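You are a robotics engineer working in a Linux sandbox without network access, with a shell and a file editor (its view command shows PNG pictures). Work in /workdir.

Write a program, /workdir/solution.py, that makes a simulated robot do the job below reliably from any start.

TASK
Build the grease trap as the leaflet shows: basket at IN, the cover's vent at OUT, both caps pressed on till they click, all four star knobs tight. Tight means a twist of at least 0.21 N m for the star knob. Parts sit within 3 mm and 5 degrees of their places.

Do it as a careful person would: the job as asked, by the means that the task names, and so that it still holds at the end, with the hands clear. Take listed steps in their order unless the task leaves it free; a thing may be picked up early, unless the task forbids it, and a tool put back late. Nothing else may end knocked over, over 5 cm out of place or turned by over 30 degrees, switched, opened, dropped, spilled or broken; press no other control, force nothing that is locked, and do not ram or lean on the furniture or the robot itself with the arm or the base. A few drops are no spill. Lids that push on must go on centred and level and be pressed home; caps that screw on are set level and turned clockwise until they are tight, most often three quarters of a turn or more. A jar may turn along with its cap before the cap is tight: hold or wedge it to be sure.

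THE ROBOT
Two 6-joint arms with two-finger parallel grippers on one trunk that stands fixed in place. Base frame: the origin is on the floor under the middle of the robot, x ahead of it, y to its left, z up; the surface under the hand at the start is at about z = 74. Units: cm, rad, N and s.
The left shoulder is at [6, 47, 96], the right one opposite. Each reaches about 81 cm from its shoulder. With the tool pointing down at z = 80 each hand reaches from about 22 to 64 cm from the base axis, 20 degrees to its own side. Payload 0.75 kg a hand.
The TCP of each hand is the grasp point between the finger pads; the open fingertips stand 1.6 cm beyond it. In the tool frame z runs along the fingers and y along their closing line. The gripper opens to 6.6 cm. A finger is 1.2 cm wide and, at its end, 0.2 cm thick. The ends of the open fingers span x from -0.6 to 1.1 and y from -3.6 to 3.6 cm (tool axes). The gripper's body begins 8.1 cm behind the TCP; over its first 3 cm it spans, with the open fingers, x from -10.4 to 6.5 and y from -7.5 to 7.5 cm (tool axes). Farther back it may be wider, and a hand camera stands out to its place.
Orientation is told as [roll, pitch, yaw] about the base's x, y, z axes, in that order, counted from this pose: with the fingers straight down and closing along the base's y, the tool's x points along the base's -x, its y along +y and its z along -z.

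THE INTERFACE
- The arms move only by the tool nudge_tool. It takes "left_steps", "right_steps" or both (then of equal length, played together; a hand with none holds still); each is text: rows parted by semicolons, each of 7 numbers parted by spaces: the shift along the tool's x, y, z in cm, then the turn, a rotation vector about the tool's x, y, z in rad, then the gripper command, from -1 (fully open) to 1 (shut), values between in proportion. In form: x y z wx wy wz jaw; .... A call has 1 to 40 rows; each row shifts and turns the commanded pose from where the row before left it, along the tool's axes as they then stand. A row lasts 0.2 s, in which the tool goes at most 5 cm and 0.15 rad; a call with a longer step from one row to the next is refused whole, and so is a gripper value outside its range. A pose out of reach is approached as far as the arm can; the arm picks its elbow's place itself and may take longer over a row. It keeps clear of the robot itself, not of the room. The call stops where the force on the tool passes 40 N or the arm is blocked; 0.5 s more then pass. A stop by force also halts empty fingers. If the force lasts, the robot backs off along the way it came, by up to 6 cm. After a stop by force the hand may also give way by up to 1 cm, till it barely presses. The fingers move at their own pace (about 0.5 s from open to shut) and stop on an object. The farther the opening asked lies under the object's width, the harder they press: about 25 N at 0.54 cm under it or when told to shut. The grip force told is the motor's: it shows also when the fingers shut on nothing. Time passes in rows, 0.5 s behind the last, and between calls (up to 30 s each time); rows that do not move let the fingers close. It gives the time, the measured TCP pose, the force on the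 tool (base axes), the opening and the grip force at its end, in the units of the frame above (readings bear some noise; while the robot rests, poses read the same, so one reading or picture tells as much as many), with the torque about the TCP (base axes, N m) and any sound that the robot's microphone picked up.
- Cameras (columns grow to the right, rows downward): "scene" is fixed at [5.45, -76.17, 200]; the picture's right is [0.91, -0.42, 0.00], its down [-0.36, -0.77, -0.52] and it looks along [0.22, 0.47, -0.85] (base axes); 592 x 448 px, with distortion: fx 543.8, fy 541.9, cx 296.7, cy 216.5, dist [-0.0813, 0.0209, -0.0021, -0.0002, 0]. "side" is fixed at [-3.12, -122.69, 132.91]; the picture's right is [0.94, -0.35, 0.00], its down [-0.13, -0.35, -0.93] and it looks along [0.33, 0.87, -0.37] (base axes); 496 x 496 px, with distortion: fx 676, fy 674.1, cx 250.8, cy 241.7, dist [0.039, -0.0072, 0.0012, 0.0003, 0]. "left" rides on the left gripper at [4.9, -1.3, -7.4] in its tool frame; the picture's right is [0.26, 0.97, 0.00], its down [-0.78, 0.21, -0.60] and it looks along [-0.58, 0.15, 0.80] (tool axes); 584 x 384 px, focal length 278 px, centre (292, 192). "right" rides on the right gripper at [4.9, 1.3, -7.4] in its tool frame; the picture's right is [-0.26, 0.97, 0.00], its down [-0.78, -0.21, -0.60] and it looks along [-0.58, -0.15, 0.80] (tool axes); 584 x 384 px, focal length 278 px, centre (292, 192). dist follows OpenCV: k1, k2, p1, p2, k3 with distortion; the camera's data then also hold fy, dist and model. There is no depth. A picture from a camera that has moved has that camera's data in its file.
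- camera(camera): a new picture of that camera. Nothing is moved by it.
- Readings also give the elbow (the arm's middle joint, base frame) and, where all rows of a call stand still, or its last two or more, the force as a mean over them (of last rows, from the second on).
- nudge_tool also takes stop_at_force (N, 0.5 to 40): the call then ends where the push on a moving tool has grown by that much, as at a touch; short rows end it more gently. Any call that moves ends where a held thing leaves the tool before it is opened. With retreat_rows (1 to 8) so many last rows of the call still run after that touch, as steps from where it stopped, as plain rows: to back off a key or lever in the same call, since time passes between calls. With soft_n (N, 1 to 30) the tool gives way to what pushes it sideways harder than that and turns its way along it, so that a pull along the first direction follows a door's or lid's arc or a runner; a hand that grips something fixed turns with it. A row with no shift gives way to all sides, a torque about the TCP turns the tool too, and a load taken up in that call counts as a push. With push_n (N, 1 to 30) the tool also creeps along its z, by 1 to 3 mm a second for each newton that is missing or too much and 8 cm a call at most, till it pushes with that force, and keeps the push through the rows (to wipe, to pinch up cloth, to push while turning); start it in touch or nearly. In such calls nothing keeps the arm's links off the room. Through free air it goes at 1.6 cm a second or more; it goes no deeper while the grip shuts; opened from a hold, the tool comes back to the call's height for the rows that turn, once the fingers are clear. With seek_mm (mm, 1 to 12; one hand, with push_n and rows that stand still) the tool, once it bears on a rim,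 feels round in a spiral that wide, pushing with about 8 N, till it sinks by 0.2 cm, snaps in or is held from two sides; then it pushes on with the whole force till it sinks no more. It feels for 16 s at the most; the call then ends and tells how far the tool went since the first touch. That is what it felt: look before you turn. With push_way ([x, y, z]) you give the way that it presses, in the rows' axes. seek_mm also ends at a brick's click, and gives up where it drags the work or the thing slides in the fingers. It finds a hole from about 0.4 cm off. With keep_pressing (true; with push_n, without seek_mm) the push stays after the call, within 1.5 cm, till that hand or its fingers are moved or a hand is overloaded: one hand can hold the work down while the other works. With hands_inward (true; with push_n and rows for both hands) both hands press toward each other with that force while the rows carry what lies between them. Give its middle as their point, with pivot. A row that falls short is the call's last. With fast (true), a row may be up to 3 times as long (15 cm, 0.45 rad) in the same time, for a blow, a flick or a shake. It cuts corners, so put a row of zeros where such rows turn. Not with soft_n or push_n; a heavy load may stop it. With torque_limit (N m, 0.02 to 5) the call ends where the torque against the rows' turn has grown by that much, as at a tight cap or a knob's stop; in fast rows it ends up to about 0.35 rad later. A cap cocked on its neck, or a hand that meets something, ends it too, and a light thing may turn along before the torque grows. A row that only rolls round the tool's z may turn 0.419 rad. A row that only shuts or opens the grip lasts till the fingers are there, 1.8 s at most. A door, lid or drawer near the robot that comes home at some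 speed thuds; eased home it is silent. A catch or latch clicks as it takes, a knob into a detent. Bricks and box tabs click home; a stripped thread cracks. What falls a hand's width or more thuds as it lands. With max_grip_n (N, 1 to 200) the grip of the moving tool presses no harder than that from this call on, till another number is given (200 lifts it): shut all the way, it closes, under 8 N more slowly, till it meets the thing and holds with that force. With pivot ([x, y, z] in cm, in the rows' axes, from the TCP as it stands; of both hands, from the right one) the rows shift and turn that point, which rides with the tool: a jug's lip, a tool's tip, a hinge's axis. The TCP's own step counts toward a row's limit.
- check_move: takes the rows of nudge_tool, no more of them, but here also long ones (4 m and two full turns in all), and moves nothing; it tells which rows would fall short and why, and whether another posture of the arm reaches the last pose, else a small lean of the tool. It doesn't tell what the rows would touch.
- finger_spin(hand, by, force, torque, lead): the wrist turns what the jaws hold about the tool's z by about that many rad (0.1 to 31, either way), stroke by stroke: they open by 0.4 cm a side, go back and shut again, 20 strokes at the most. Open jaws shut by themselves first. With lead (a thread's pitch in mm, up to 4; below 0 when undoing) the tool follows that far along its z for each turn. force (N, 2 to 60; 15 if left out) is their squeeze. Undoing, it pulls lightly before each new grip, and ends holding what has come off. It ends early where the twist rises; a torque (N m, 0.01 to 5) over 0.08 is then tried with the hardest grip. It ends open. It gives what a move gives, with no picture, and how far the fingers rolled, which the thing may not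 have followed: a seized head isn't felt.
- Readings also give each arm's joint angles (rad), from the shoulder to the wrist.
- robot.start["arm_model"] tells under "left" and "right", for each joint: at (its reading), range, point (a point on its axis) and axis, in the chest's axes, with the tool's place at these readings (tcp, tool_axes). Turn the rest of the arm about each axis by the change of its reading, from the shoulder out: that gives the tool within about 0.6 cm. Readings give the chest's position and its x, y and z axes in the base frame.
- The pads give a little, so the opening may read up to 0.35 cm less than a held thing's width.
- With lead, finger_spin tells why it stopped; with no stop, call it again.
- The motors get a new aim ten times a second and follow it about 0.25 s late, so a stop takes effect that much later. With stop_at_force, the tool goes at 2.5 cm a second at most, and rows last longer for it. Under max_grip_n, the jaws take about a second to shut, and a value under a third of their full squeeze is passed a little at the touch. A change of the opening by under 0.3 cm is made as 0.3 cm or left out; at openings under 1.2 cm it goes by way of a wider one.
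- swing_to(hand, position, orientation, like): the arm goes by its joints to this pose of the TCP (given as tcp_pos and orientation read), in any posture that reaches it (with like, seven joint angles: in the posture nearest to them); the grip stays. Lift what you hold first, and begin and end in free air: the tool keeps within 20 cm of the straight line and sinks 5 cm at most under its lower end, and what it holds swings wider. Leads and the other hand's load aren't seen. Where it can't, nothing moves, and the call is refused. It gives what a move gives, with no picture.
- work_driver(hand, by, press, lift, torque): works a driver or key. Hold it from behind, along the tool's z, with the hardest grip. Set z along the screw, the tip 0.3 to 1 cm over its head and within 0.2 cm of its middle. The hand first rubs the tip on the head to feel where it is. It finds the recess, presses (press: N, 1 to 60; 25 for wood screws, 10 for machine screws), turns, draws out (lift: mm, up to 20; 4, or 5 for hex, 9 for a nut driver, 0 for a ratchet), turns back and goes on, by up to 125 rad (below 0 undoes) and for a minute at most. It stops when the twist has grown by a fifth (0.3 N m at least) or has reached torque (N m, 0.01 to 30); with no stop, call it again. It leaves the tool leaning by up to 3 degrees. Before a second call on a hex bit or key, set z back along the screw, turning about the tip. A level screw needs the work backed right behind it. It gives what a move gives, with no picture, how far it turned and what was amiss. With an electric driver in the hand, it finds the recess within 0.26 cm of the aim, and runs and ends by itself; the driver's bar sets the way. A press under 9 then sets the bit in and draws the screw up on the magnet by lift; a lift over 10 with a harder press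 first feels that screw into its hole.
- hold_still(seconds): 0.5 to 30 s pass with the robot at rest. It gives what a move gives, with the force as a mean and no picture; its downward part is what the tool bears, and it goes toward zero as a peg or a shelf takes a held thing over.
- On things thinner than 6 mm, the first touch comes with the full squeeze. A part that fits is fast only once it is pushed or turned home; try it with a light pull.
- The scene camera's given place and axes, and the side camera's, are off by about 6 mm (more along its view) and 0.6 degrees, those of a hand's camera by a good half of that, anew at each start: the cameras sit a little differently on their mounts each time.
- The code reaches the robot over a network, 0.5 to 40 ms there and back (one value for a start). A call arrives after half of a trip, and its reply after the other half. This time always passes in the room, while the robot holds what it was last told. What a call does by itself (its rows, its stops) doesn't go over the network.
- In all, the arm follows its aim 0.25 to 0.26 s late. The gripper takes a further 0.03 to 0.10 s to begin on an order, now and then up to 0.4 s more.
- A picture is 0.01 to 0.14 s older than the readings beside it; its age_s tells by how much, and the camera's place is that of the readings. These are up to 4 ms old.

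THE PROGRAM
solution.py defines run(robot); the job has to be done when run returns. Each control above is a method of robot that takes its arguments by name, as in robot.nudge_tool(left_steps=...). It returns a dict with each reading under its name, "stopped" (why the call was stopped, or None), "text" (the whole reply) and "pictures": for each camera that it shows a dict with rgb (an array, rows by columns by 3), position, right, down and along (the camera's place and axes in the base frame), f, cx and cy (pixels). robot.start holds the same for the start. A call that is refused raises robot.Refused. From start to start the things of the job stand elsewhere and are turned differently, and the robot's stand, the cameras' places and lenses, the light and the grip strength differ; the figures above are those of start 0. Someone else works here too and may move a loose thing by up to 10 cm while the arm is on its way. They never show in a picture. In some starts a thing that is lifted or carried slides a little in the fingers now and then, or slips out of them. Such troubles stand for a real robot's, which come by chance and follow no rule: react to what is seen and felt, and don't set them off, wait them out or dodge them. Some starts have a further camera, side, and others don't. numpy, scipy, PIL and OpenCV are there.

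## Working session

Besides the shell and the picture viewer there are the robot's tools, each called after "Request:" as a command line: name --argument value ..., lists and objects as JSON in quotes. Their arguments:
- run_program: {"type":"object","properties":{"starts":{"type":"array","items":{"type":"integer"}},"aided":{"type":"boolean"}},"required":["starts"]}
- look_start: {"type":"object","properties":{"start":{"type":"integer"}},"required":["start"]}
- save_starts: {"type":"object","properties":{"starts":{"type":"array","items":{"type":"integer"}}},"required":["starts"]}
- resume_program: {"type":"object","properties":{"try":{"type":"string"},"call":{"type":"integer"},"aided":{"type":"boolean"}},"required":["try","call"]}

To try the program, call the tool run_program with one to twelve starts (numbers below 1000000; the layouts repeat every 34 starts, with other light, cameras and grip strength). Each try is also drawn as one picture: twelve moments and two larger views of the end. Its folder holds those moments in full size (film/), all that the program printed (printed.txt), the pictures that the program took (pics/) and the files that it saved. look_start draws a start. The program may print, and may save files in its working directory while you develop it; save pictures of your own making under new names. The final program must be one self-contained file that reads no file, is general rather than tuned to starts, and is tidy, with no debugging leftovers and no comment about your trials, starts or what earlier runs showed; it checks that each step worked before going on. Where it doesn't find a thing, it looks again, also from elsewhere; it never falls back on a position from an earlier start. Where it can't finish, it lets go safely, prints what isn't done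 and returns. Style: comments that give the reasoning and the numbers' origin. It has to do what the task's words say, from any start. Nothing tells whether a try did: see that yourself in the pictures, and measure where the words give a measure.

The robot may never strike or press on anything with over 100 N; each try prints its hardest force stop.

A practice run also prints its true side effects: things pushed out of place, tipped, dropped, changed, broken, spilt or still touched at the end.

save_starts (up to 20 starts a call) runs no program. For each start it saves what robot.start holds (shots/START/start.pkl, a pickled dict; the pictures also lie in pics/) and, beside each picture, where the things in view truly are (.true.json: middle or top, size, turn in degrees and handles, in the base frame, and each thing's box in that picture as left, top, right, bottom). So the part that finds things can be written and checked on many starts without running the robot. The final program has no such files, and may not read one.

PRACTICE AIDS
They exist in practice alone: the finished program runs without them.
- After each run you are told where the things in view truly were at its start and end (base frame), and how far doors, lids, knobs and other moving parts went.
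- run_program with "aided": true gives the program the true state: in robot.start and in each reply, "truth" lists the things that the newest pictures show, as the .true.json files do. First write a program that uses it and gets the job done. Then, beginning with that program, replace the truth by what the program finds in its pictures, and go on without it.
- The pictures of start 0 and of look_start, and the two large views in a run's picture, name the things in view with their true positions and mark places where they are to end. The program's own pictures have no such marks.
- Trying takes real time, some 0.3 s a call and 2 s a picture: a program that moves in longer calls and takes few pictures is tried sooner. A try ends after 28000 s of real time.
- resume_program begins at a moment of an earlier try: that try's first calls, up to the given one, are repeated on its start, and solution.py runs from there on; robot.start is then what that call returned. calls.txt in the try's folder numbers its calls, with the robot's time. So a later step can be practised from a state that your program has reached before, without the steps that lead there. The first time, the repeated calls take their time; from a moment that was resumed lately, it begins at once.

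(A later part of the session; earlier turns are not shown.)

```bash
cd /workdir; cat dev/mc_insert.py dev/md_knob.py
```

```text
from mb_handle import *
# ======================================================================================
# Building in. The free hand's camera watches the part and the tank together, so that what the arms' readings
# are still off by drops out.
# ======================================================================================
# A pinched part can slide along the pads and swivel between them, but hardly move across them (tool axes).
SLIDE = np.diag(np.array([0.25, 0.12, 0.25, 0.8 * DEG, 3 * DEG, 0.8 * DEG]) ** 2)
# Larger slips are sought from these starting points, the smallest first.
SLIPS = [shift(0.6 * x, 0, 0.6 * z) @ turn(k * 8 * DEG * Y)
         for x, z, k in sorted(product(range(-4, 5), repeat=3), key=lambda slip: norm(np.multiply(slip, (1.4, 1, 1.2))))[:130]]
FIT_ERROR = spread(0.04, 0.04, 0.1, 0.1)        # no fit is better than the shapes are
SUNK = 0.78                                     # a knob stands 0.95 cm high on the stud's end, 0.6 on its thread


def carried(point, T):
    """How a small step about a point moves the pose T."""
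    J = np.eye(6)
    J[:3, 3:] = np.cross(np.eye(3), T[:3, 3] - point).T
    return J


def way_in(step, side):
    """A part's poses, told from its seat, from just over the mouth to just inside it."""
    over = shift((step.mouth + 0.5) * Z)
    if step.name in FITTINGS:                   # first the groove meets the wall, 0.6 cm deeper the web meets the notch
        return [over, shift((step.mouth - 0.8) * Z), shift((step.mouth - 1.8) * Z)]
    if "plate" not in step.name:
        return [over, shift(max(step.mouth - 1.3, -0.3) * Z)]
    # A plate has 1.5 mm of play a side. So one corner goes in first, 2 mm off its wall, and is then pressed
    # against that wall while the other corner comes down.
    tilted = turn(-side * 5 * DEG * X, about=(0, side * 7.55, 0))
    return [shift(0, -side * 0.2, step.mouth + 0.5) @ tilted, shift(0, -side * 0.2, step.mouth - 0.65) @ tilted,
            shift(0, side * 0.25, step.mouth - 0.75) @ tilted, shift(0, side * 0.25, step.mouth - 0.9),
            shift(0, side * 0.1, step.mouth - 1.8)]


class Placing:
    """The last few cm of a held part's way to its seat. `watched` tells whether the other hand looks on."""

    def __init__(self, world, arm, step, seat):
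        self.world, self.arm, self.step, self.seat, self.watched = world, arm, step, seat, False

    def tool(self, offset):
        """The tool's pose that holds the part so far off its seat."""
        return self.world.tank.pose @ self.seat @ offset @ inv(self.arm.hold)

    @property
    def offset(self):
        return inv(self.world.tank.pose @ self.seat) @ self.arm.tool @ self.arm.hold

    @property
    def height(self):
        middle = self.arm.held.shape.middle
        return apply(self.offset, middle)[2] - middle[2]

    def views(self):
        return [self.world.picture(arm) for arm in (self.world.arms if self.watched else [self.arm])]

    def sight(self):
        self.world.sight(self.arm, self.watched)

    def slide_in(self):
        arm, step, tool = self.arm, self.step, self.tool
        self.sight()
        over, *way = max((way_in(step, side) for side in BOTH), key=lambda way: arm.margin(tool(way[0])))
        for _ in range(4):
            above = max(min(step.clear, self.height) - step.mouth - 0.5, 0)
            arm.move(tool(shift(above * Z) @ over), tool(over), pace=1.2)
            self.sight()
            arm.settle(tool(over), point=arm.hold[:3, 3])
            arm.clicked = False
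            if self.enter(way) and self.is_inside():
                break
            arm.move(shift((step.mouth + 0.8 - self.height) * Z) @ arm.tool, pace=1.0, bound=True)
        else:
            raise Setback(f"the {step.name} does not go in")
        if step.mouth > 1.2:                    # a cap is as far down as it goes
            if self.height > 1.0:
                arm.move(tool(shift(0.6 * Z)), pace=1.2, stop_at_force=25)
            if self.height < 1.5:
                arm.move(tool(shift(-0.4 * Z)), pace=0.6, bound=True)
            if self.height > 0.3:
                arm.push(10)
            if self.height > 0.5:
                raise Setback(f"the {step.name} sticks {self.height:.1f} cm over its seat")

    def enter(self, way):
        """Go on into the mouth. True if the hand has got as low as it then should."""
        arm, step = self.arm, self.step
        if step.name in (*FITTINGS, "cover"):
            for offset in way:
                arm.move(self.tool(offset), pace=0.6, bound=True)
                if self.height > offset[2, 3] + 0.5:
                    arm.push(6, seek_mm=6)
                if self.height > offset[2, 3] + 0.6:
                    return False
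            return True
        arm.move(*(self.tool(offset) for offset in way), pace=0.6, bound=True)
        if step.name.endswith("cap"):
            if not arm.clicked and self.height > step.mouth - 0.2:
                arm.push(8, seek_mm=4)
            if self.height < step.mouth:
                arm.press_till_click()
            return arm.clicked or self.height < step.mouth - 0.35
        return self.height < step.mouth - 0.7

    def is_inside(self):
        """A part that has caught on the rim slides or swivels in the fingers, and the hand does not feel that."""
        step = self.step
        if step.mouth < 5:
            return True
        self.sight()
        corners = self.arm.held.shape.corners
        feet = corners[np.abs(corners[:, 2]) < 0.01]
        moves = apply(self.offset, feet) - feet
        return (np.abs(moves[:, :2]).max() < (0.7 if step.name == "basket" else 0.4)
                and moves[:, 2].max() < step.mouth - (1.1 if step.name in FITTINGS else 0.6))

    def find_stud(self):
        """The cover, by which the tank is now seen, has 1 mm of play on the studs."""
        world, views = self.world, self.views()
        world.register(views)
        found = fit(SHAPES["stud"], world.tank.pose @ self.seat, spread(0.08, 0.03, 0.2, 0.2), views, world.others())
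        if found and found.share > SEEN:
            self.seat = flat(*(inv(world.tank.pose) @ found.pose)[:2, 3], self.seat[2, 3], yaw_of(self.seat))

    def start_thread(self):
        """Get a knob onto its stud and start the thread.

        Within 1.2 mm of the stud's middle the knob sinks by 3.5 mm. The arm is not that exact, and the robot's
        own search drags the tank along. So the knob is dabbed on, each time where the bore is most likely to be
        by now, and the cameras tell where it has landed."""
        arm, mouth = self.arm, self.step.mouth
        self.find_stud()
        self.sight()
        arm.move(self.tool(shift((mouth + 1.2) * Z)), pace=1.2)
        self.sight()
        spots = np.mgrid[-0.4:0.41:0.04, -0.4:0.41:0.04].reshape(2, -1).T
        chances = np.exp(-0.5 * (spots ** 2).sum(1) / 0.09 ** 2)
        drift = np.zeros(2)
        for k in range(20):
            aim = spots[np.argmax(chances)]
            up, over, down = (arm.joints(self.tool(shift(*(aim - drift), mouth + z))) for z in (1.2, 0.4, -0.45))
            # Every joint comes from the same side each time, so that its friction errs alike and can be allowed for.
            way = np.where(down > over, 1, -1)
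            arm.follow([over - way * np.maximum(np.abs(over - up), 0.007)], pace=0.9, bound=k > 0)
            arm.follow([over, down], pace=0.5)
            self.sight()
            *landed, height = self.offset[:3, 3]
            if height > mouth + 0.5:
                raise Setback("something lies on the stud")
            if (height < SUNK or norm(landed) < 0.1) and self.catches(drift):
                return
            drift += (0.6 if k else 0.9) * np.clip(landed - aim, -0.3, 0.3)
            chances *= 1 - 0.8 * np.exp(-0.5 * ((spots - landed) ** 2).sum(1) / 0.09 ** 2)
        raise Setback("the knob does not go on its stud")

    def catches(self, drift):
        """Turn the knob back and forth under a light push. If it only sinks during that, do it once more."""
        arm, turned = self.arm, self.step.turns[-1]
        for _ in range(2):
            *landed, height = self.offset[:3, 3]
            pressed = shift(*(landed - drift), height - 0.4)
            arm.move(self.tool(pressed @ turn(0.15 * Z)), self.tool(pressed @ turned), pace=0.7, bound=True)
            self.sight()
            if self.offset[2, 3] > SUNK or norm(self.offset[:2, 3]) > 0.3 or tilt_of(self.offset) > 6 * DEG:
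                break
            if height < SUNK:
                return True
        arm.move(self.tool(shift(*self.offset[:2, 3], self.step.mouth + 1.0) @ turned), pace=0.9, bound=True)
        self.sight()
        return False


class Inserter(Handler):
    def fit_held(self, arm, view):
        """Measure how the part sits in the fingers. None if the picture does not show that."""
        thing, tool, others, best = arm.held, arm.tool, self.others(arm.held), None
        # A bar that is pinched corner to corner may also roll, and a small part may settle any way round.
        slide = in_axes(SLIDE + np.diag([0, 0, 0, (0.4 * arm.hold[1, 2]) ** 2, 0, 0]), tool)
        slide += (thing.shape.radius < 3) * in_axes(spread(0, 0, 4, 8), tool @ arm.hold)
        for k, slip in enumerate(SLIPS):
            T = tool @ slip @ arm.hold
            J = carried(tool[:3, 3], T)
            found = fit(thing.shape, T, J @ slide @ J.T, [view], others, starts=24 if k else 48, keep=1 if k else 3)
            if found and (best is None or found.score > best.score + (0.1 * abs(best.score) if k else 0)):
                best = found
            if best and best.share > 0.6:
                break
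        if best and best.share > SEEN:
            thing.pose, arm.hold = best.pose, inv(tool) @ best.pose
            return best

    def register(self, views):
        """Find the tank in these pictures, then correct each camera's pose by how it shows the tank."""
        shape, others = self.tank.shape, self.others(self.tank)
        found = fit(shape, level(self.tank.pose, STAND), spread(0.4, 0.1, 0.3, 1.2), views, others)
        if not found or found.share < SEEN:
            raise Setback("the tank is no longer where it was")
        self.set_tank(found.pose)
        for view in views if len(views) > 1 else ():
            own = fit(shape, found.pose, spread(0.15, 0.15, 0.2, 0.2), [view], others, starts=16)
            if own and own.share > SEEN:
                view.pose = found.pose @ inv(own.pose) @ view.pose

    def sight(self, arm, watched):
        """Measure the held part against the tank."""
        thing, tank, partner = arm.held, self.tank, self.other(arm)
        # The cover hides the tank, which the watching hand has seen before.
        own = self.picture(partner if watched and thing.name == "cover" else arm)
        held = self.fit_held(arm, own)
        if not held:
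            raise Setback(f"the {thing.name} is not seen in the fingers")
        if thing.name == "cover":
            return
        # Unknown are steps of the part, of the tank, and of all that the other camera sees. Each fit narrows
        # them down, and so keeps the next one from settling on the wrong edges.
        poses = {thing: held.pose, tank: level(tank.pose, STAND)}
        steps = np.zeros(18)
        cov = block_diag(held.cov + FIT_ERROR, spread(0.4, 0.1, 0.3, 1.2), spread(0.2, 0.2, 0.3, 0.3))
        one, none = np.eye(6), np.zeros((6, 6))
        sightings, seen = [(own, tank, np.c_[none, one, none])], []
        if watched:
            aside = self.picture(partner)
            sightings = [(aside, tank, np.c_[none, one, carried(held.pose[:3, 3], poses[tank])]), *sightings,
                         (aside, thing, np.c_[one, none, one])]
        for view, target, J in sightings:
            expected = moved(poses[target], J @ steps)
            found = fit(target.shape, expected, J @ cov @ J.T + FIT_ERROR, [view], self.others(target))
            if found and found.share > SEEN:
                sure = loosened(found.info, FIT_ERROR)
                cov = np.linalg.inv(np.linalg.inv(cov) + J.T @ sure @ J)
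                steps = steps + cov @ J.T @ sure @ step_to(expected, found.pose)
                seen.append(target)
        if tank not in seen:
            raise Setback("the tank is no longer where it was")
        arm.hold = inv(arm.tool) @ moved(held.pose, steps[:6])
        self.set_tank(moved(poses[tank], steps[6:12]))

    def watch(self, arm, step, seat, tools):
        """Bring the other hand's camera to where it sees the mouth from aside, clear of these poses of the arm."""
        spot = apply(self.tank.pose @ seat, (step.mouth + 0.4) * Z)
        own = unit((spot - (tools[0] @ arm.mount)[:3, 3]) * [1, 1, 0])
        balls = arm.balls(arm.joints(tools)).reshape(-1, 4)

        def cost(ways, _):
            lean = np.arccos(-ways[:, 2])
            return 1.5 * np.abs(lean - 0.85) + 0.5 * np.abs(unit(ways * [1, 1, 0]) @ own)

        for extra in (0, 6, 12):
            try:
                return self.look(self.other(arm), spot, min(18 + SHAPES[step.name].radius, 30) + extra, cost,
                                 keep_off=balls)
            except Setback:
                pass

    def set_down(self, arm, pose):
        """Put the held thing down at a pose in which it rests."""
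        thing = arm.held
        self.go(arm, shift(3 * Z) @ pose @ inv(arm.hold))
        self.fit_held(arm, self.picture(arm))
        tool = pose @ inv(arm.hold)
        arm.move(shift(2.6 * Z) @ tool, shift(1.2 * Z) @ tool, pace=0.9)
        if arm.tool[2, 3] > tool[2, 3] + 1.75:  # it has missed its slot in the rack
            arm.push(6, seek_mm=6)
        arm.move(shift(-0.3 * Z) @ tool, pace=0.9, bound=True)
        self.release(arm)
        thing.pose = pose

    def insert(self, arm, step, seat):
        """Build the held part in and let go of it."""
        thing, partner = arm.held, self.other(arm)
        job = Placing(self, arm, step, seat)
        if not self.fit_held(arm, self.picture(arm)):
            raise Setback(f"the {thing.name} is not seen in the fingers")
        tools = np.array([job.tool(shift(step.clear * Z)), job.tool(np.eye(4))])
        if arm.margin(tools).min() < -0.08:
            raise Setback(f"as it is held, the {thing.name} does not reach its place")
        view = self.watch(arm, step, seat, tools)
        if view:
            self.register([view])
        posture = partner.q
        self.go(arm, job.tool(shift((step.clear + 0.8) * Z)))       # it may have slipped lower on the way
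        job.watched = view and (np.abs(partner.q - posture).max() < 0.05 or self.watch(arm, step, seat, tools))
        job.start_thread() if step.name == "star knob" else job.slide_in()
        self.release(arm)
        thing.clicked = arm.clicked
        if not self.confirm(thing, step, seat, job.views()) and not self.confirm(thing, step, seat, self.close_views(thing)):
            raise Setback(f"the {thing.name} is not seen in its place")

    def confirm(self, thing, step, seat, views):
        """True if a part that has been let go is seen in its place."""
        if step.name != "cover":
            self.register(views)
        goal = self.tank.pose @ seat @ step.turns[-1] @ shift(0.55 * Z * (step.name == "star knob"))
        # The guides leave a part next to no play, but for a knob's turn; the cover has hidden the tank for a while.
        cov = {"star knob": spread(0.12, 0.3, 2, 8), "cover": spread(0.3, 0.3, 1, 1)}.get(step.name, spread(0.12, 0.3, 0.5, 1))
        found = fit(thing.shape, goal, cov, views, self.others(thing))
        if not found or found.share < SEEN:
            return False
        thing.pose = found.pose
        return self.is_seated(thing, step)

    def is_seated(self, thing, step):
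        """Whether a part stands in its seat as it was last seen; if so, it goes with the tank from now on."""
        seen, middle = inv(self.tank.pose) @ thing.pose, thing.shape.middle
        seat = min(step.seats, key=lambda seat: norm(seat - seen))
        off = apply(seen, middle) - apply(seat, middle)
        # A cap has yet to be pressed and a knob to be turned down. Nothing can stand lower than its seat.
        high = SUNK if step.name == "star knob" else step.mouth + 0.1 if step.name.endswith("cap") else 0.4
        if norm(off[:2]) > (0.7 if step.name == "cover" else 0.4) or off[2] > high or tilt_of(seen) > 8 * DEG:
            return False
        thing.seat = flat(*seat[:2, 3], seen[2, 3], yaw_of(seen)) if step.name == "star knob" else seat
        self.set_tank(thing.pose @ inv(seat) if step.name == "cover" else self.tank.pose)
        return True

    def press(self, cap):
        """Press a cap home with the shut fingertips."""
        spot = apply(cap.pose, cap.shape.corners[:, 2].max() * Z)
        tools = shift(spot) @ GAZES @ shift(-0.5, 0, -1.6)         # the middle of the fingers' ends
        free = self.gaps(placed(hand_balls(0.0), shift(0.3 * Z) @ tools), self.others(cap)).min(1) > 0.2
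        costs = [np.where(free & (arm.margin(shift(3 * Z) @ tools) > 0.05) & (arm.margin(tools) > 0.05),
                          tools[:, 2, 2] + 0.01 * np.abs(arm.joints(tools)[:, 5]), np.inf) for arm in self.arms]
        k, best = np.unravel_index(np.argmin(costs), np.shape(costs))
        if costs[k][best] == np.inf:
            raise Setback(f"neither hand reaches the {cap.name}")
        arm, tool = self.arms[k], tools[best]
        self.make_way(arm, spot)
        arm.grip(0.0)
        self.go(arm, shift(3 * Z) @ tool)
        arm.clicked = False
        arm.move(shift(1.0 * Z) @ tool, tool, pace=0.8)
        arm.press_till_click()
        cap.clicked = arm.clicked
        arm.move(shift(3 * Z) @ tool, pace=1.2)
        if not cap.clicked:
            raise Setback(f"the {cap.name} does not click")
from mc_insert import *
# ======================================================================================
# Star knobs: about five turns of 1 mm each, in strokes as long as the arm's reach allows.
# ======================================================================================
LOBE = np.pi / 3
PITCH = 0.1
WIDE = 5.2                                      # opened so far, the fingers pass a cm outside the lobes
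# Twists in N m, beyond the wrist's friction. 0.21 is asked; the mean of two readings is good to 0.02.
TIGHT, ENOUGH = 0.31, 0.255
# Grips across two flats, in the frame of a knob that is home. The first turns about the hand's last joint alone.
# The second has the fingers' middle, which lies beside the TCP, on the flats, and so bears 0.1 N m more.
SPINNING = frame(DOWN, 2.35 * Z)
WRENCHING = frame(DOWN, 2.15 * Z) @ shift(-0.48 * X)


def stroke_range(world, knob):
    """The arm, and the turns of its hand (from, down to) through which it can go. The hand has to stand
    upright: then only its last joint moves, whereas the play of the large ones would drag the tank about."""
    angles, best = np.arange(0, 4 * np.pi, 5 * DEG), (-np.inf,)
    axis = world.tank.pose @ shift(*knob.seat[:2, 3], RIM + LID)
    tools = np.array([axis @ turn(angle * Z) @ SPINNING for angle in angles])
    for arm in world.arms:
        free = (arm.margin(tools) > 0.04) & (arm.margin(tools @ shift(-3 * Z)) > -0.1)
        free[free] = world.gaps(placed(hand_balls(WIDE), tools[free]), world.others(knob)).min(1, initial=3) > 0.1
        for first, last in np.flatnonzero(np.diff(np.r_[0, free, 0])).reshape(-1, 2):
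            if (last - first) * 5 * DEG > 2 * LOBE:
                worth = min((last - first) * 5 * DEG, 5.5) + arm.margin(tools[(first + last) // 2])
                best = max(best, (worth, arm, angles[last - 1], angles[first]), key=lambda way: way[0])
    if len(best) == 1:
        raise Setback("neither hand can turn the knob there")
    return best[1:]


class Screwing:
    """A started knob's way down its stud."""

    def __init__(self, world, knob):
        self.world, self.knob, self.stud = world, knob, knob.seat[:2, 3]
        self.arm, self.first, self.last = stroke_range(world, knob)
        self.bias, self.frictions = np.zeros(3), []

    def tool(self, angle, grip):
        return shift(self.bias) @ self.world.tank.pose @ shift(*self.stud, RIM + LID) @ turn(angle * Z) @ grip

    def arc(self, a, b, grip):
        """Going clockwise the hand presses with a few newtons, which keeps the thread engaged."""
        return self.arm.joints(np.array([shift(-0.3 * Z * (b < a)) @ self.tool(angle, grip)
                                         for angle in np.linspace(a, b, int(abs(b - a) / 0.1) + 2)[1:]]))

    def flats(self):
        """The hand's turn at which a stroke begins."""
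        return self.first - (self.first - yaw_of(self.knob.seat)) % LOBE

    def twist(self):
        """The torque against a clockwise turn of the hand, with the friction of its last joint."""
        return -self.arm.torque @ self.arm.read[:3, 2]

    def see(self):
        """Follow the tank, which wanders a little with each stroke, and see how the knob stands on its stud."""
        world, knob, views = self.world, self.knob, [self.world.picture(self.arm)]
        world.register(views)
        fits = [fit(knob.shape, knob.pose @ turn(k * LOBE / 3 * Z), spread(0.15, 0.2, 0.5, 7), views, world.others(knob))
                for k in range(3)]
        found = max(filter(None, fits), key=lambda found: found.score, default=None)
        seen = found and inv(world.tank.pose) @ found.pose
        if not found or found.share < 0.27 or norm(seen[:2, 3] - self.stud) > 0.5:
            knob.seat = None
            raise Setback("the knob is not seen on its stud")
        knob.seat = flat(*self.stud, seen[2, 3], yaw_of(seen))
        world.set_tank(world.tank.pose @ shift(*(seen[:2, 3] - self.stud), 0))

    def close(self, grip):
        """Take hold of the knob; returns the hand's turn."""
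        arm, angle = self.arm, self.flats()
        if arm.margin(self.tool((self.first + self.last) / 2, grip)) < -0.05:
            raise Setback("the tank has wandered out of reach")
        arm.settle(self.tool(angle, grip), 0.15)
        arm.grip(0.0)
        if not 2.5 < arm.opening < 3.2:
            raise Setback("the fingers missed the knob")
        return angle

    def go_back(self, angle):
        """Let go after a stroke that began at this turn of the hand, and wind the hand back."""
        arm, knob, before = self.arm, self.knob, self.knob.middle
        now = angle + 0.3 - (0.3 + yaw_of(inv(self.tool(angle, SPINNING)) @ arm.tool)) % (2 * np.pi)
        knob.seat = flat(*self.stud, knob.seat[2, 3] - PITCH * (angle - now) / (2 * np.pi), now)
        arm.grip(WIDE)
        arm.follow(self.arc(now, max(self.flats(), now), SPINNING), pace=3.2)
        self.see()
        # Where the hand has drawn the knob, there its true middle is: aim the other way by as much.
        self.bias = np.clip(self.bias - 0.6 * (knob.middle - before) * [1, 1, 0], -0.35, 0.35)

    def spin(self):
        """One long stroke. False if the knob has begun to bear."""
        angle = self.close(SPINNING)
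        free = self.arm.follow(self.arc(angle, self.last, SPINNING), pace=3.2, bound=True, torque_limit=0.15)
        if free:                                # the reading is all friction then
            self.frictions.append(self.twist())
        self.go_back(angle)
        return free

    def wrench(self):
        """Turn on in small steps, each good for 0.035 N m, and return the highest twist reached. If it stops
        growing, the tank turns along or the fingers slide off the lobes, and more would only do harm."""
        arm, angle = self.arm, self.close(WRENCHING)
        friction, width = np.median(self.frictions) if len(self.frictions) > 2 else 0.13, arm.opening
        twists, means = [0.0], [0.0]
        for now in angle - 0.06 * np.arange(14):
            arm.follow(self.arc(now, now - 0.06, WRENCHING), pace=1.0, bound=True)
            twists.append(self.twist() - friction)
            means.append(np.mean(twists[-2:]))
            stalled = max(means) > 0.15 and (np.argmax(means) < len(means) - 3 or arm.opening < width - 0.1)
            if means[-1] > TIGHT or stalled:
                break
        self.go_back(angle)
        return max(means)

    def finish(self):
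        arm, twists = self.arm, []
        self.world.make_way(arm, self.knob.middle)
        arm.jaw = WIDE
        self.world.go(arm, self.tool(self.flats(), SPINNING) @ shift(-3 * Z))
        self.see()
        tool = self.tool(self.flats(), SPINNING)
        arm.move(tool @ shift(-3 * Z), tool, pace=1.2)
        for _ in range(int(70 / (self.first - self.last - LOBE))):          # the thread is 40 rad long
            if twists and twists[-1] > 0.12 or not self.spin():
                twists.append(self.wrench())
                # Weak fingers may not get that far, but what several tries agree on needs less margin.
                if twists[-1] > ENOUGH or len(twists) > 2 and min(twists[-3:]) > 0.21:
                    return arm.move(arm.tool @ shift(-3 * Z), pace=1.5)
                if len(twists) > 5:
                    break
        raise Setback("the knob does not get tight")
```

```bash
cd /workdir; cat dev/me_main.py dev/m5_arm.py dev/m3_parts.py
```

```text
from md_knob import *
# ======================================================================================
# The job.
# ======================================================================================
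TRIES = 7


class Builder(Inserter):
    def __init__(self, robot):
        super().__init__(robot)
        self.done = 0                           # how many of the steps are done
        self.part = self.source = None          # the part of the step in hand, and where it was taken from

    def work(self, step):
        """Go on with a step from wherever it stands."""
        self.part = thing = self.part or self.choose(step)
        for _ in range(5):
            arm = next((arm for arm in self.arms if arm.held), None)
            if thing.seat is not None:
                if step.name == "star knob":
                    self.drag(self.station_for(thing, step, lambda: stroke_range(self, thing)))
                    Screwing(self, thing).finish()
                elif step.name.endswith("cap") and not thing.clicked:
                    self.press(thing)
                return self.absorb(thing)
            if arm:
                margins = [arm.margin(np.array([T, shift(step.clear * Z) @ T]) @ way @ inv(arm.hold)).min()
                           for T in self.tank.pose @ step.seats for way in step.turns]
                self.insert(arm, step, step.seats[np.argmax(np.reshape(margins, (len(step.seats), -1)).min(1))])
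                continue
            self.locate(thing)
            if self.is_seated(thing, step):
                continue
            self.drag(self.station_for(thing, step, lambda: self.plan(thing, step)))
            arm, grasp, pose, final = self.plan(thing, step)
            self.take(arm, thing, grasp)
            self.source = thing.pose
            self.lift(arm)
            if final:
                self.insert(arm, step, min(step.seats, key=lambda seat: norm(self.tank.pose @ seat - pose)))
            else:
                self.set_down(arm, pose)
        raise Setback(f"the {thing.name} keeps being set down")

    def recover(self, put_back):
        """After a setback: get the hands free of the things, and see where the tank now is."""
        for arm in self.arms:
            thing = arm.held
            if thing is self.tank or thing and not arm.still_holds():
                self.release(arm)
                thing.pose = level(thing.pose, STAND) if thing is self.tank else self.fallen(thing)
            elif thing:
                self.fit_held(arm, self.picture(arm))
                if self.is_seated(thing, STEPS[self.done]):
                    self.release(arm)
                    thing.clicked, thing.seat = arm.clicked, None           # it is looked at once more
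                    continue
                self.lift(arm)
                self.go(arm, shift(4 * Z) @ self.source @ inv(arm.hold))
                if put_back:
                    self.set_down(arm, self.source)
            elif self.room(arm, [arm.q])[0] < 1.0:
                self.release(arm)
        self.locate(self.tank)

    def fallen(self, thing):
        """Where a thing comes to rest if it falls straight down."""
        poses = np.array([shift(-cm * Z) @ thing.pose for cm in np.arange(0, 50, 0.2)])
        gaps = self.gaps(placed(thing.kind.balls, poses), self.others(thing)).min(1)
        return poses[max(np.argmax(gaps < min(gaps[0], 0) - 0.25) - 2, 0)]

    def build(self):
        for step in STEPS[self.done:]:
            for attempt in range(TRIES):
                try:
                    if attempt:
                        self.recover(put_back=attempt % 2 == 0)
                    self.work(step)
                    break
                except Setback as setback:
                    print(f"{step.name}: {setback}")
            else:
                raise Setback(f"{TRIES} tries were in vain")
            self.done, self.part, self.source = self.done + 1, None, None

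    def withdraw(self):
        """Put back what is still in a hand, and take both hands clear."""
        for arm in self.arms:
            try:
                if arm.held:
                    self.recover(put_back=True)
                self.go(arm, PARKED)
            except Setback as setback:
                print(f"the {arm.name} arm stays where it is: {setback}")


def run(robot):
    builder = Builder(robot)
    try:
        builder.look_round()
        builder.rate_stations()
        builder.build()
        print("The grease trap is built.")
    except Setback as setback:
        print(f"Given up: {setback}. Not done: {', '.join(step.name for step in STEPS[builder.done:])}.")
    builder.withdraw()
from m4_vision import *
from m3_parts import *
# ======================================================================================
# The arms. Lengths and ranges are those of robot.start["arm_model"], the hand's from its pictures.
# ======================================================================================
DOWN = np.diag([-1.0, 1.0, -1.0])               # the tool's axes at orientation [0, 0, 0]
UPPER_ARM, FOREARM, HAND, KINK = 30.58, 30.0, 20.0, 0.1958
# The joints: waist, shoulder, elbow, forearm roll, wrist pitch, hand roll. The limits keep clear of the stops,
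# of the stretched elbow and of the straight wrist, where small moves of the tool need large ones of the joints.
LOWEST = np.array([-2.0, -1.6, KINK + 0.40, -2.3, 0.22, -2.92])
HIGHEST = np.array([2.4, 1.14, 2.85, 2.3, 2.08, 2.92])
# Friction holds each joint this far (rad) behind its aim, as seen in slow moves to and fro.
PLAY = np.array([5.0, 11.8, 6.8, 2.3, 2.0, 4.5]) / 1000
STIFFNESS = np.array([100, 240, 200, 30, 110, 20])      # N m per rad, as seen in pressing on a board
OPEN = 6.6


def chain(side, q):
    """The tool's pose, and a point on and the way of each joint's axis; side is 1 for right, -1 for left."""
    waist = rot(Z * side * q[0])
    shoulder = np.array([6, -47 * side, 96.0])
    elbow = shoulder + waist @ [UPPER_ARM * np.sin(q[1] + KINK), 0, UPPER_ARM * np.cos(q[1] + KINK)]
    forearm = waist @ rot(Y * (q[1] + q[2])) @ rot(Z * side * q[3])
    wrist = elbow + FOREARM * forearm[:, 2]
    hand = forearm @ rot(Y * q[4]) @ rot(Z * side * q[5])
    axes = [side * Z, waist[:, 1], waist[:, 1], side * forearm[:, 2], forearm[:, 1], side * hand[:, 2]]
    return (frame(hand, wrist + HAND * hand[:, 2]), np.array([shoulder, shoulder, elbow, wrist, wrist, wrist]),
            np.array(axes))


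def angles(side, T):
    """Joint angles, elbow up, for tool poses (..., 4, 4); beyond reach the elbow comes out straight."""
    wrist = T[..., :3, 3] - HAND * T[..., :3, 2] - [6, -47 * side, 96]
    length = np.linalg.norm(wrist, axis=-1)
    waist = np.arctan2(wrist[..., 1], wrist[..., 0])
    lean = np.arctan2(np.hypot(wrist[..., 0], wrist[..., 1]), wrist[..., 2])
    upper, fore = (np.arccos(np.clip((a * a + length ** 2 - b * b) / (2 * a * length), -1, 1))
                   for a, b in ((UPPER_ARM, FOREARM), (FOREARM, UPPER_ARM)))
    c, s = np.cos(waist)[..., None], np.sin(waist)[..., None]
    out, across, up = c * T[..., 0, :3] + s * T[..., 1, :3], c * T[..., 1, :3] - s * T[..., 0, :3], T[..., 2, :3]
    c, s = np.cos(lean + fore)[..., None], np.sin(lean + fore)[..., None]
    under, along = c * out - s * up, s * out + c * up
    return np.stack([side * waist, lean - upper - KINK, upper + fore + KINK,
                     side * np.arctan2(across[..., 2], under[..., 2]), np.arccos(np.clip(along[..., 2], -1, 1)),
                     side * np.arctan2(along[..., 1], -along[..., 0])], -1)


def finger_outline(side, opening, z, x0, x1, inner, outer):
    return [(x, side * (opening / 2 + y), z) for x, y in ((x1, inner), (x1, outer), (x0, outer), (x0, inner))]


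# Cross sections of a finger: z, x from and to, and its inner and outer face counted from the pad.
FINGER = ((1.59, -0.03, 0.98, 0, 0.11), (-3.0, -1.7, 1.85, 0.457, 2.24), (-4.3, -2.3, 2.4, 0.55, 2.95),
          (-6.6, -2.65, 2.65, 0.7, 2.95))


def finger_solids(opening):
    return [Solid(finger_outline(s, opening, *a), finger_outline(s, opening, *b), drawn=False)
            for s in BOTH for a, b in zip(FINGER, FINGER[1:])]


def finger_tips(opening):
    """The tapered ends of the fingers, by which a hand's camera finds its own place on the hand."""
    solids = finger_solids(opening)[::3]
    return Shape(solids, 0.15, [line for s in solids for line in (*zip(*s.ends), s.ends[0][[0, 3]])])


def finger_balls():
    """The shut fingers as balls (x, y, z, radius), as wide at their ends as the pads are."""
    balls, z = [], 1.5
    sections = np.array(FINGER)[::-1].T
    while z > -7.5:
        x0, x1, inner, outer = (np.interp(z, sections[0], column) for column in sections[1:])
        x0, x1, r = min(x0, -0.6), max(x1, 1.1), max(outer - inner, 0.2) / 2
        balls += [(x, s * (inner + r), z, r) for s in BOTH
                  for x in np.linspace(x0 + r, x1 - r, int((x1 - x0) / max(2 * r, 0.45)) + 1)]
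        z -= max(1.5 * r, 0.35)
    return np.array(balls)


FINGER_BALLS = finger_balls()
# Behind the fingers: their rail, the camera, the bracket opposite it, and the wrist.
BODY_BALLS = np.array([(x, y, -10.0, 2.1) for x in (-1.3, 1.3) for y in np.linspace(-5.6, 5.6, 5)]
                      + [(4.7, y, z, 2.1) for y in (-1.5, 1.5) for z in (-8.4, -11.0)]
                      + [(x, y, -11.0, 2.9) for x in (-7.7, -4.5) for y in (-2.2, 2.2)] + [(-8, 0, -14, 3.3)]
                      + [(0, 0, z, 4.0) for z in (-13.5, -17.0, -20.5)])


def hand_balls(opening):
    return np.vstack([FINGER_BALLS + np.outer(np.sign(FINGER_BALLS[:, 1]), [0, opening / 2, 0, 0]), BODY_BALLS])


def placed(balls, poses):
    """Balls at each of these poses: (..., balls, 4)."""
    points = balls[:, :3] @ np.swapaxes(poses[..., :3, :3], -1, -2) + poses[..., None, :3, 3]
    return np.concatenate([points, np.broadcast_to(balls[:, 3:], points.shape[:-1] + (1,))], -1)


# Ways of looking: straight down and from up to 60 degrees aside, each in 16 rolls.
GAZES = np.array([frame(rot(lean * DEG * rot(Z * way) @ X) @ DOWN @ rot(Z * roll))
                  for lean, ways in ((0, 1), (15, 6), (30, 12), (45, 16), (60, 16))
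                  for way in np.arange(ways) * 2 * np.pi / ways for roll in np.arange(16) * np.pi / 8])


class Arm:
    """One arm. The motors' readings are off by a few degrees, but by the same few all through a run:
    with `offsets` added they give the true joint angles `q` and the true pose `tool`."""

    def __init__(self, robot, name):
        self.robot, self.name, self.side = robot, name, 1 if name == "right" else -1
        self.shoulder = np.array([6, -47 * self.side, 96.0])
        self.offsets, self.calibrated = np.zeros(6), False
        self.lag = np.zeros(6)                  # how far each joint's aim is ahead of the joint
        self.jaw = OPEN                         # the opening asked for
        self.held = self.hold = None            # the thing in the fingers, and its pose in the tool's frame
        self.width = 0.0                        # the opening at which the fingers met it
        self.clicked = False                    # whether a catch was heard since this was last reset
        self.note(robot.start)
        self.target = self.q
        self.told_mount = inv(self.read) @ View(robot.start["pictures"][name]).pose
        self.mount = self.told_mount

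    def note(self, reply):
        self.reply = reply
        self.listen(reply)
        orientation = Rotation.from_euler("xyz", reply[self.name + "_orientation"]).as_matrix()
        self.read = frame(orientation @ DOWN, reply[self.name + "_tcp_pos"])
        self.opening = reply[self.name + "_opening"]
        self.force, self.torque = (np.array(reply[self.name + key]) for key in ("_ft_force", "_torque"))

    def listen(self, reply):
        heard = " ".join(line for line in reply["text"].splitlines() if line.startswith("heard"))
        for sound in re.findall("snap|click|pop", heard):           # a cap pops as it comes off again
            self.clicked = sound != "pop"

    @property
    def q(self):
        return angles(self.side, self.read) + self.offsets

    @property
    def tool(self):
        return chain(self.side, self.q)[0]

    def joints(self, T):
        return angles(self.side, T)

    def margin(self, T):
        """How far (rad) the joints are from their limits at these poses; below 0 they are out of reach."""
        q = self.joints(T) - self.offsets
        return np.minimum(q - LOWEST, HIGHEST - q).min(-1)

    def viewpoints(self, spot, distance):
        """Tool poses in reach that show the spot between the fingertips, 11 degrees above the picture's middle."""
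        poses = shift(spot) @ GAZES @ shift(-distance * Z) @ turn(-0.2 * X) @ inv(self.mount)
        return poses[self.margin(poses) > 0.1]

    def balls(self, path):
        """The arm and what it holds, as balls, at each of these postures."""
        hand = hand_balls(self.opening if self.held else max(self.opening, self.jaw))
        if self.held:
            hand = np.vstack([hand, placed(self.held.kind.balls, self.hold)])
        tools, points, _ = zip(*(chain(self.side, q) for q in path))
        shares = np.linspace(0, 1, 5, endpoint=False)[:, None]
        links = [np.vstack([a + shares * (b - a) for a, b in (p[1:3], p[2:4])])[2:] for p in points]
        return np.concatenate([placed(hand, np.array(tools)), np.pad(links, ((0, 0), (0, 0), (0, 1)),
                                                                     constant_values=4.0)], 1)

    def picture(self):
        reply = self.robot.camera(camera=self.name)
        self.listen(reply)
        view = View(reply["pictures"][self.name])
        self.read = view.pose @ inv(self.told_mount)
        view.arm, view.read, view.opening = self, self.read, self.opening
        self.pose_view(view)
        return view

    def pose_view(self, view):
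        """Give a picture of this arm its true camera pose, and blank out the fingers."""
        view.tool = chain(self.side, angles(self.side, view.read) + self.offsets)[0]
        view.pose = view.tool @ self.mount
        view.free[:] = True
        view.blank([apply(view.tool, solid.corners) for solid in finger_solids(view.opening)], 3)

    def send(self, rows, **options):
        """Rows of shift and turn, at most 40 to a call, till one is stopped."""
        jaw = 1 - 2 * self.jaw / OPEN
        lines = [" ".join(f"{v:.5f}" for v in (*row, jaw)) for row in rows]
        for k in range(0, len(lines), 40):
            try:
                self.note(self.robot.nudge_tool(**{self.name + "_steps": ";".join(lines[k:k + 40])}, **options))
            except self.robot.Refused as refusal:
                raise Setback(f"a move was refused: {refusal}") from None
            if self.reply["stopped"]:
                self.take_stock()
                return False
        return True

    def wind_up(self, force, torque=(0, 0, 0)):
        """How far each joint's aim has to lead for the tool to exert this."""
        tool, points, axes = chain(self.side, self.q)
        return (np.cross(axes, tool[:3, 3] - points) @ force / 100 + axes @ torque) / STIFFNESS

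    def take_stock(self):
        """Once the robot has shifted its aim by itself, only the motors' torques tell where that lies."""
        lead = self.wind_up(-self.force, -self.torque)
        self.lag = np.clip(lead, -PLAY, PLAY)
        self.target = self.q + (lead - self.lag) * [1, 1, 1, 0, 1, 0]       # the rolls' torques are mostly noise

    def follow(self, path, pace=3.0, bound=False, **options):
        """Go through joint angles at `pace` cm a row. Each joint's aim leads by the play on the side it moves
        to; so the tool arrives within about a millimetre instead of a centimetre. A hand that is `bound` by
        what it touches goes on from its last target, else its push would add up. False if it was stopped."""
        start = self.target if bound else self.q
        path = np.array([start, *path])
        lags, last = [self.lag], start
        for q in path[1:]:
            moves = np.abs(q - last) > 0.0008           # half a step of the encoders
            lags.append(np.where(moves, np.sign(q - last) * PLAY, lags[-1]))
            last = np.where(moves, q, last)
        aims = path - self.offsets + lags
        # Time the rows by the larger of the tool's way and turn; the last ones slow down, so nothing overshoots.
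        poses = [chain(self.side, q)[0] for q in aims]
        gaps = [max(norm(b[:3, 3] - a[:3, 3]) / pace, norm(rotvec(inv(a) @ b)) / (0.045 * pace), 1e-6)
                for a, b in zip(poses, poses[1:])]
        times = np.r_[0, np.cumsum(gaps)]
        ends = [t for t in (0.45, times[-1] - 0.6, times[-1] - 0.15) if 0 < t < times[-1] > 1.2] + [times[-1]]
        if times[-1] > 1.2:
            ends = [*np.linspace(ends[0], ends[1], int(ends[1] - ends[0]) + 2), *ends[2:]]
        rows, pose = [], poses[0]
        for t in ends:
            aim = chain(self.side, [np.interp(t, times, column) for column in aims.T])[0]
            step = inv(pose) @ aim
            parts = int(max(norm(step[:3, 3]) / 4.9, norm(rotvec(step)) / 0.148)) + 1
            spin = rotvec(step) / parts
            rows += [np.r_[rot(-k * spin) @ step[:3, 3] / parts, spin] for k in range(parts)]
            pose = aim
        done = self.send(rows + [np.zeros(6)], **options)
        # A joint that has not stirred has taken up only as much play as its aim has moved.
        stuck = (np.abs(self.q - start) < 0.002) & (np.abs(path - start).max(0) < 0.02)
        if done:
            self.lag = np.clip(lags[-1] + stuck * (path[-1] - self.q), -PLAY, PLAY)
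            self.target = path[-1] + lags[-1] - self.lag
        return done

    def move(self, *poses, bound=False, **options):
        """Straight lines through these poses."""
        poses = lines_through(chain(self.side, self.target)[0] if bound else self.tool, *poses)
        if self.margin(poses[-1]) < -0.15:
            raise Setback(f"the {self.name} arm does not reach that far")
        return self.follow(self.joints(poses), bound=bound, **options)

    def settle(self, T, within=0.08, point=(0, 0, 0)):
        """Correct the pose till this point of the tool is within so many cm of its place."""
        for _ in range(4):
            if norm(apply(self.tool, point) - apply(T, point)) < within and norm(rotvec(inv(T) @ self.tool)) < 0.01:
                break
            self.follow([self.joints(T)], pace=1.0)

    def push(self, force, **options):
        """Press straight down with this force."""
        lower = chain(self.side, self.joints(shift(-0.5 * Z) @ self.tool) - self.offsets)[0]
        self.send([np.zeros(6)] * 10, push_n=force, push_way=unit((inv(self.read) @ lower)[:3, 3]).tolist(), **options)
        self.take_stock()

    def press_till_click(self):
        """Bear down ever harder, up to the 30 N that a push fit may need, and take the load off again. Each joint's
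        aim leads by what its own share of the force winds it up; a straight way down would push sideways too."""
        start = self.tool
        for force in np.arange(6, 37, 5):
            if self.clicked:
                break
            q = self.joints(shift((self.tool - start)[2, 3] * Z) @ start)
            self.follow([q + self.wind_up(-force * Z)], pace=1.0, bound=True)
        self.ease()

    def ease(self):
        """Aim at where the hand is, so that it no longer presses on anything."""
        self.follow([self.q], pace=1.0, bound=True)

    def still_holds(self):
        return self.opening > max(0.6 * self.width, self.width - 0.8)

    def grip(self, opening):
        self.jaw = opening
        self.send([np.zeros(6)] * 2)


def lines_through(*poses, every=1.5):
    """Poses along straight lines through these, the first left out."""
    out = []
    for A, B in zip(poses, poses[1:]):
        step = step_to(A, B)
        n = int(max(norm(step[:3]) / every, norm(step[3:]) / (0.07 * every))) + 1
        out += [moved(A, step * (k + 1) / n) for k in range(n)]
    return np.array(out)
from m2_shape import *
# ======================================================================================
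# The kit. All sizes were measured by fitting these shapes to close pictures of the parts.
# Each frame has z up when the part is built in, and x along the flow, from IN to OUT.
# ======================================================================================
BOTH = (-1, 1)
TABLE = 74.0
STAND = TABLE + 0.2                             # the height of the tank's frame
RIM = 12.8                                      # top of the tank's walls and flanges
FLOOR = 0.3                                     # the walls are as thick
SLOTS = (-4.0, -1.1, 1.8, 4.7)
CRADLE = -8.5
NOTCH = 12.85                                   # middle of the end walls
STUDS = [(x, y) for x in (-10.0, 10.0) for y in (-8.9, 8.9)]
STUD_TOP = 14.2
FITTINGS = ("inlet pipe", "outlet tee")
RISER = -3.25                                   # the tee's upright pipe, from its plate
VENT = 9.6
LID = 0.5                                       # thickness of the cover


def tank_shape():
    solids, lines = [box(-13, 13, -8, 8, 0, FLOOR), box(7.43, 11.8, -0.3, 0.3, FLOOR, 1.45)], []
    solids += [pipe(stud, 2, RIM, STUD_TOP, 0.29) for stud in STUDS]
    for s in BOTH:
        solids += [box(-13, 13, s * 7.7, s * 8, FLOOR, RIM), box(-13, 13, s * 8, s * 9.88, RIM - 0.4, RIM),
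                   box(s * 12.7, s * 13, -7.7, 7.7, FLOOR, 7)]
        lines.append(((-13, s * 8, RIM), (13, s * 8, RIM)))        # the seam between wall and flange
        for u in BOTH:
            solids.append(prism([(u * 1.85, 7), (u * 7.7, 7), (u * 7.7, RIM), (u * 2.1, RIM), (u * 1.85, 12.4)],
                                0, s * 12.7, s * 13))
            for x in SLOTS:                                        # ribs, flared at the top
                a, b = x + u * 0.3, x + u * 0.55
                solids += [prism(outline, 1, s * 7.1, s * 7.7) for outline in (
                    [(FLOOR, a), (11.9, a), (11.9, b), (FLOOR, b)],
                    [(11.9, a), (12.66, a + u * 0.22), (12.66, a + u * 0.32), (11.9, b)])]
        lean = s * np.array([0, 0.62, 0.74, 0.3])                  # the cradle's walls form a funnel
        heights = (FLOOR, 1.95, 1.95, FLOOR)
        solids += [prism(list(zip(heights, CRADLE + s * 3.02 + lean)), 1, -4.03, 4.03),
                   prism(list(zip(s * 5.63 + lean, heights)), 0, CRADLE - 2.5, CRADLE + 2.5)]
    return Shape(solids, 0.8, lines)


def basket_shape():
    solids = [box(-2.9, 2.9, -5.5, 5.5, 0, 0.25), box(-0.6, 0.6, -5.5, 5.5, 10.7, 11.8)]
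    for s in BOTH:
        solids += [box(s * 2.65, s * 2.9, -5.5, 5.5, 0.25, 6), box(-2.65, 2.65, s * 5.25, s * 5.5, 0.25, 6),
                   box(-0.6, 0.6, s * 5.2, s * 5.5, 6, 10.7)]
    return Shape(solids, 0.4)


def plate_shape(low, high):
    """A baffle that is open between these heights."""
    solids = [box(-0.2, 0.2, s * 5.55, s * 7.55, low, high) for s in BOTH]
    solids += [box(-0.2, 0.2, -7.55, 7.55, a, b) for a, b in ((0, low), (high, 12.2)) if b > a]
    return Shape(solids, 0.4)


def fitting_shape(*inner):
    """A plate with a groove for the tank's wall and a stub outside (+x), and what it has inside."""
    cheeks = [prism([(0, s * 0.55), (6.4, s * 0.55), (6.4, s * 0.21), (0.5, s * 0.21), (0, s * 0.47)], 1, -2.6, 2.6)
              for s in BOTH]
    return Shape([box(-0.21, 0.21, -1.8, 1.8, 0.6, 6.4), *cheeks, pipe((0, 2.6), 0, 0.55, 2.6, 1.6, 1.38), *inner],
                 0.25)


def cover_shape():
    solids = [box(-13, 13, -9.9, 9.9, 0, LID), box(-4.45, 4.45, -0.68, 0.68, 3.0, 4.05),
              *(box(s * 3.05, s * 4.15, -0.6, 0.6, LID, 3.0) for s in BOTH),
              pipe((VENT, 0), 2, LID, 0.85, 1.5), pipe((VENT, 0), 2, 0.85, 1.85, 1.02, 0.72)]
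    label = [(-6.05, -6.53, LID), (6.05, -6.53, LID), (6.05, -3.5, LID), (-6.05, -3.5, LID)]
    return Shape(solids, 0.5, list(zip(label, np.roll(label, 1, 0))),
                 [(np.array([*stud, LID]), 2, 0.35) for stud in STUDS])


def closed_tank_shape():
    hull = Shape([box(-13, 13, -8, 8, 0, RIM), box(-13, 13, -9.88, 9.88, RIM - 0.4, RIM),
                  *(pipe(stud, 2, RIM, STUD_TOP, 0.29) for stud in STUDS)], 0.5)
    return joined([(cover_shape(), shift(RIM * Z)), (hull, np.eye(4))], 0.5)


def knob_shape():
    lobes = np.array([(1.56, 0.05), (1.43, 0.25), (0.95, 0.55), (-0.95, 0.55), (-1.43, 0.25), (-1.56, 0.05)])
    lobes = np.vstack([lobes, -lobes])
    solids = [prism(lobes @ rot(Z * k * np.pi / 3)[:2, :2], 2, 0.52, 1.6) for k in range(3)]
    for solid in solids:                        # the lobes are rounded: only their upper and lower edges show
        del solid.lines[:len(lobes)]
    return Shape(solids + [pipe((0, 0), 2, 0, 0.52, 0.7)], 0.15, rings=[(1.6 * Z, 2, 0.31)])


def rack_shape():
    """The board with the four plate slots and the two notched stands for the pipes."""
    solids = [box(-13, 13, -16, 16, 0, 0.8)]
    solids += [box(x + s * 0.4, x + s * 0.8, -0.5, 15.5, 0.8, 2.8) for x in RACK_SLOTS for s in BOTH]
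    for x, notch, top in ((-8.0, 2.6, 6.3), (7.25, 6.4, 10.25)):
        solids.append(box(x - 0.15, x + 0.15, -12.4, -5.6, 0.8, notch))
        solids += [box(x - 0.15, x + 0.15, -9 + s * 1.85, -9 + s * 3.4, notch, top) for s in BOTH]
    return Shape(solids, 0.5)


RACK_SLOTS = (-10.55, -6.95, -3.35, 0.25)
SHAPES = {
    "tank": tank_shape(),
    "basket": basket_shape(),
    "weir plate": plate_shape(7.15, 10.2),
    "scum plate": plate_shape(0, 3.5),
    "inlet pipe": fitting_shape(pipe((0, 2.6), 0, -2.6, -0.55, 1.6, 1.38)),
    "outlet tee": fitting_shape(pipe((0, 2.6), 0, -1.8, -0.55, 1.6), pipe((RISER, 0), 2, -4.8, 4.6, 1.6, 1.38)),
    "rodding cap": Shape([pipe((0, 0), 2, 0.7, 2.3, 1.83), pipe((0, 0), 2, 0, 0.7, 1.3)], 0.2),
    "cover": cover_shape(),
    "closed tank": closed_tank_shape(),
    "stud": Shape([pipe((0, 0), 2, 0, 0.76, 0.29)], 0.1, rings=[(0.9 * Z, 2, 0.19)]),     # as it stands out of the cover
    "star knob": knob_shape(),
    "vent cap": Shape([pipe((0, 0), 2, 0, 1.6, 1.42)], 0.2, rings=[(0 * Z, 2, 1.05)]),
    "rack": rack_shape(),
    "board": Shape([box(-14, 14, -16, 16, 0, 0.8)], 0.8),
}
```

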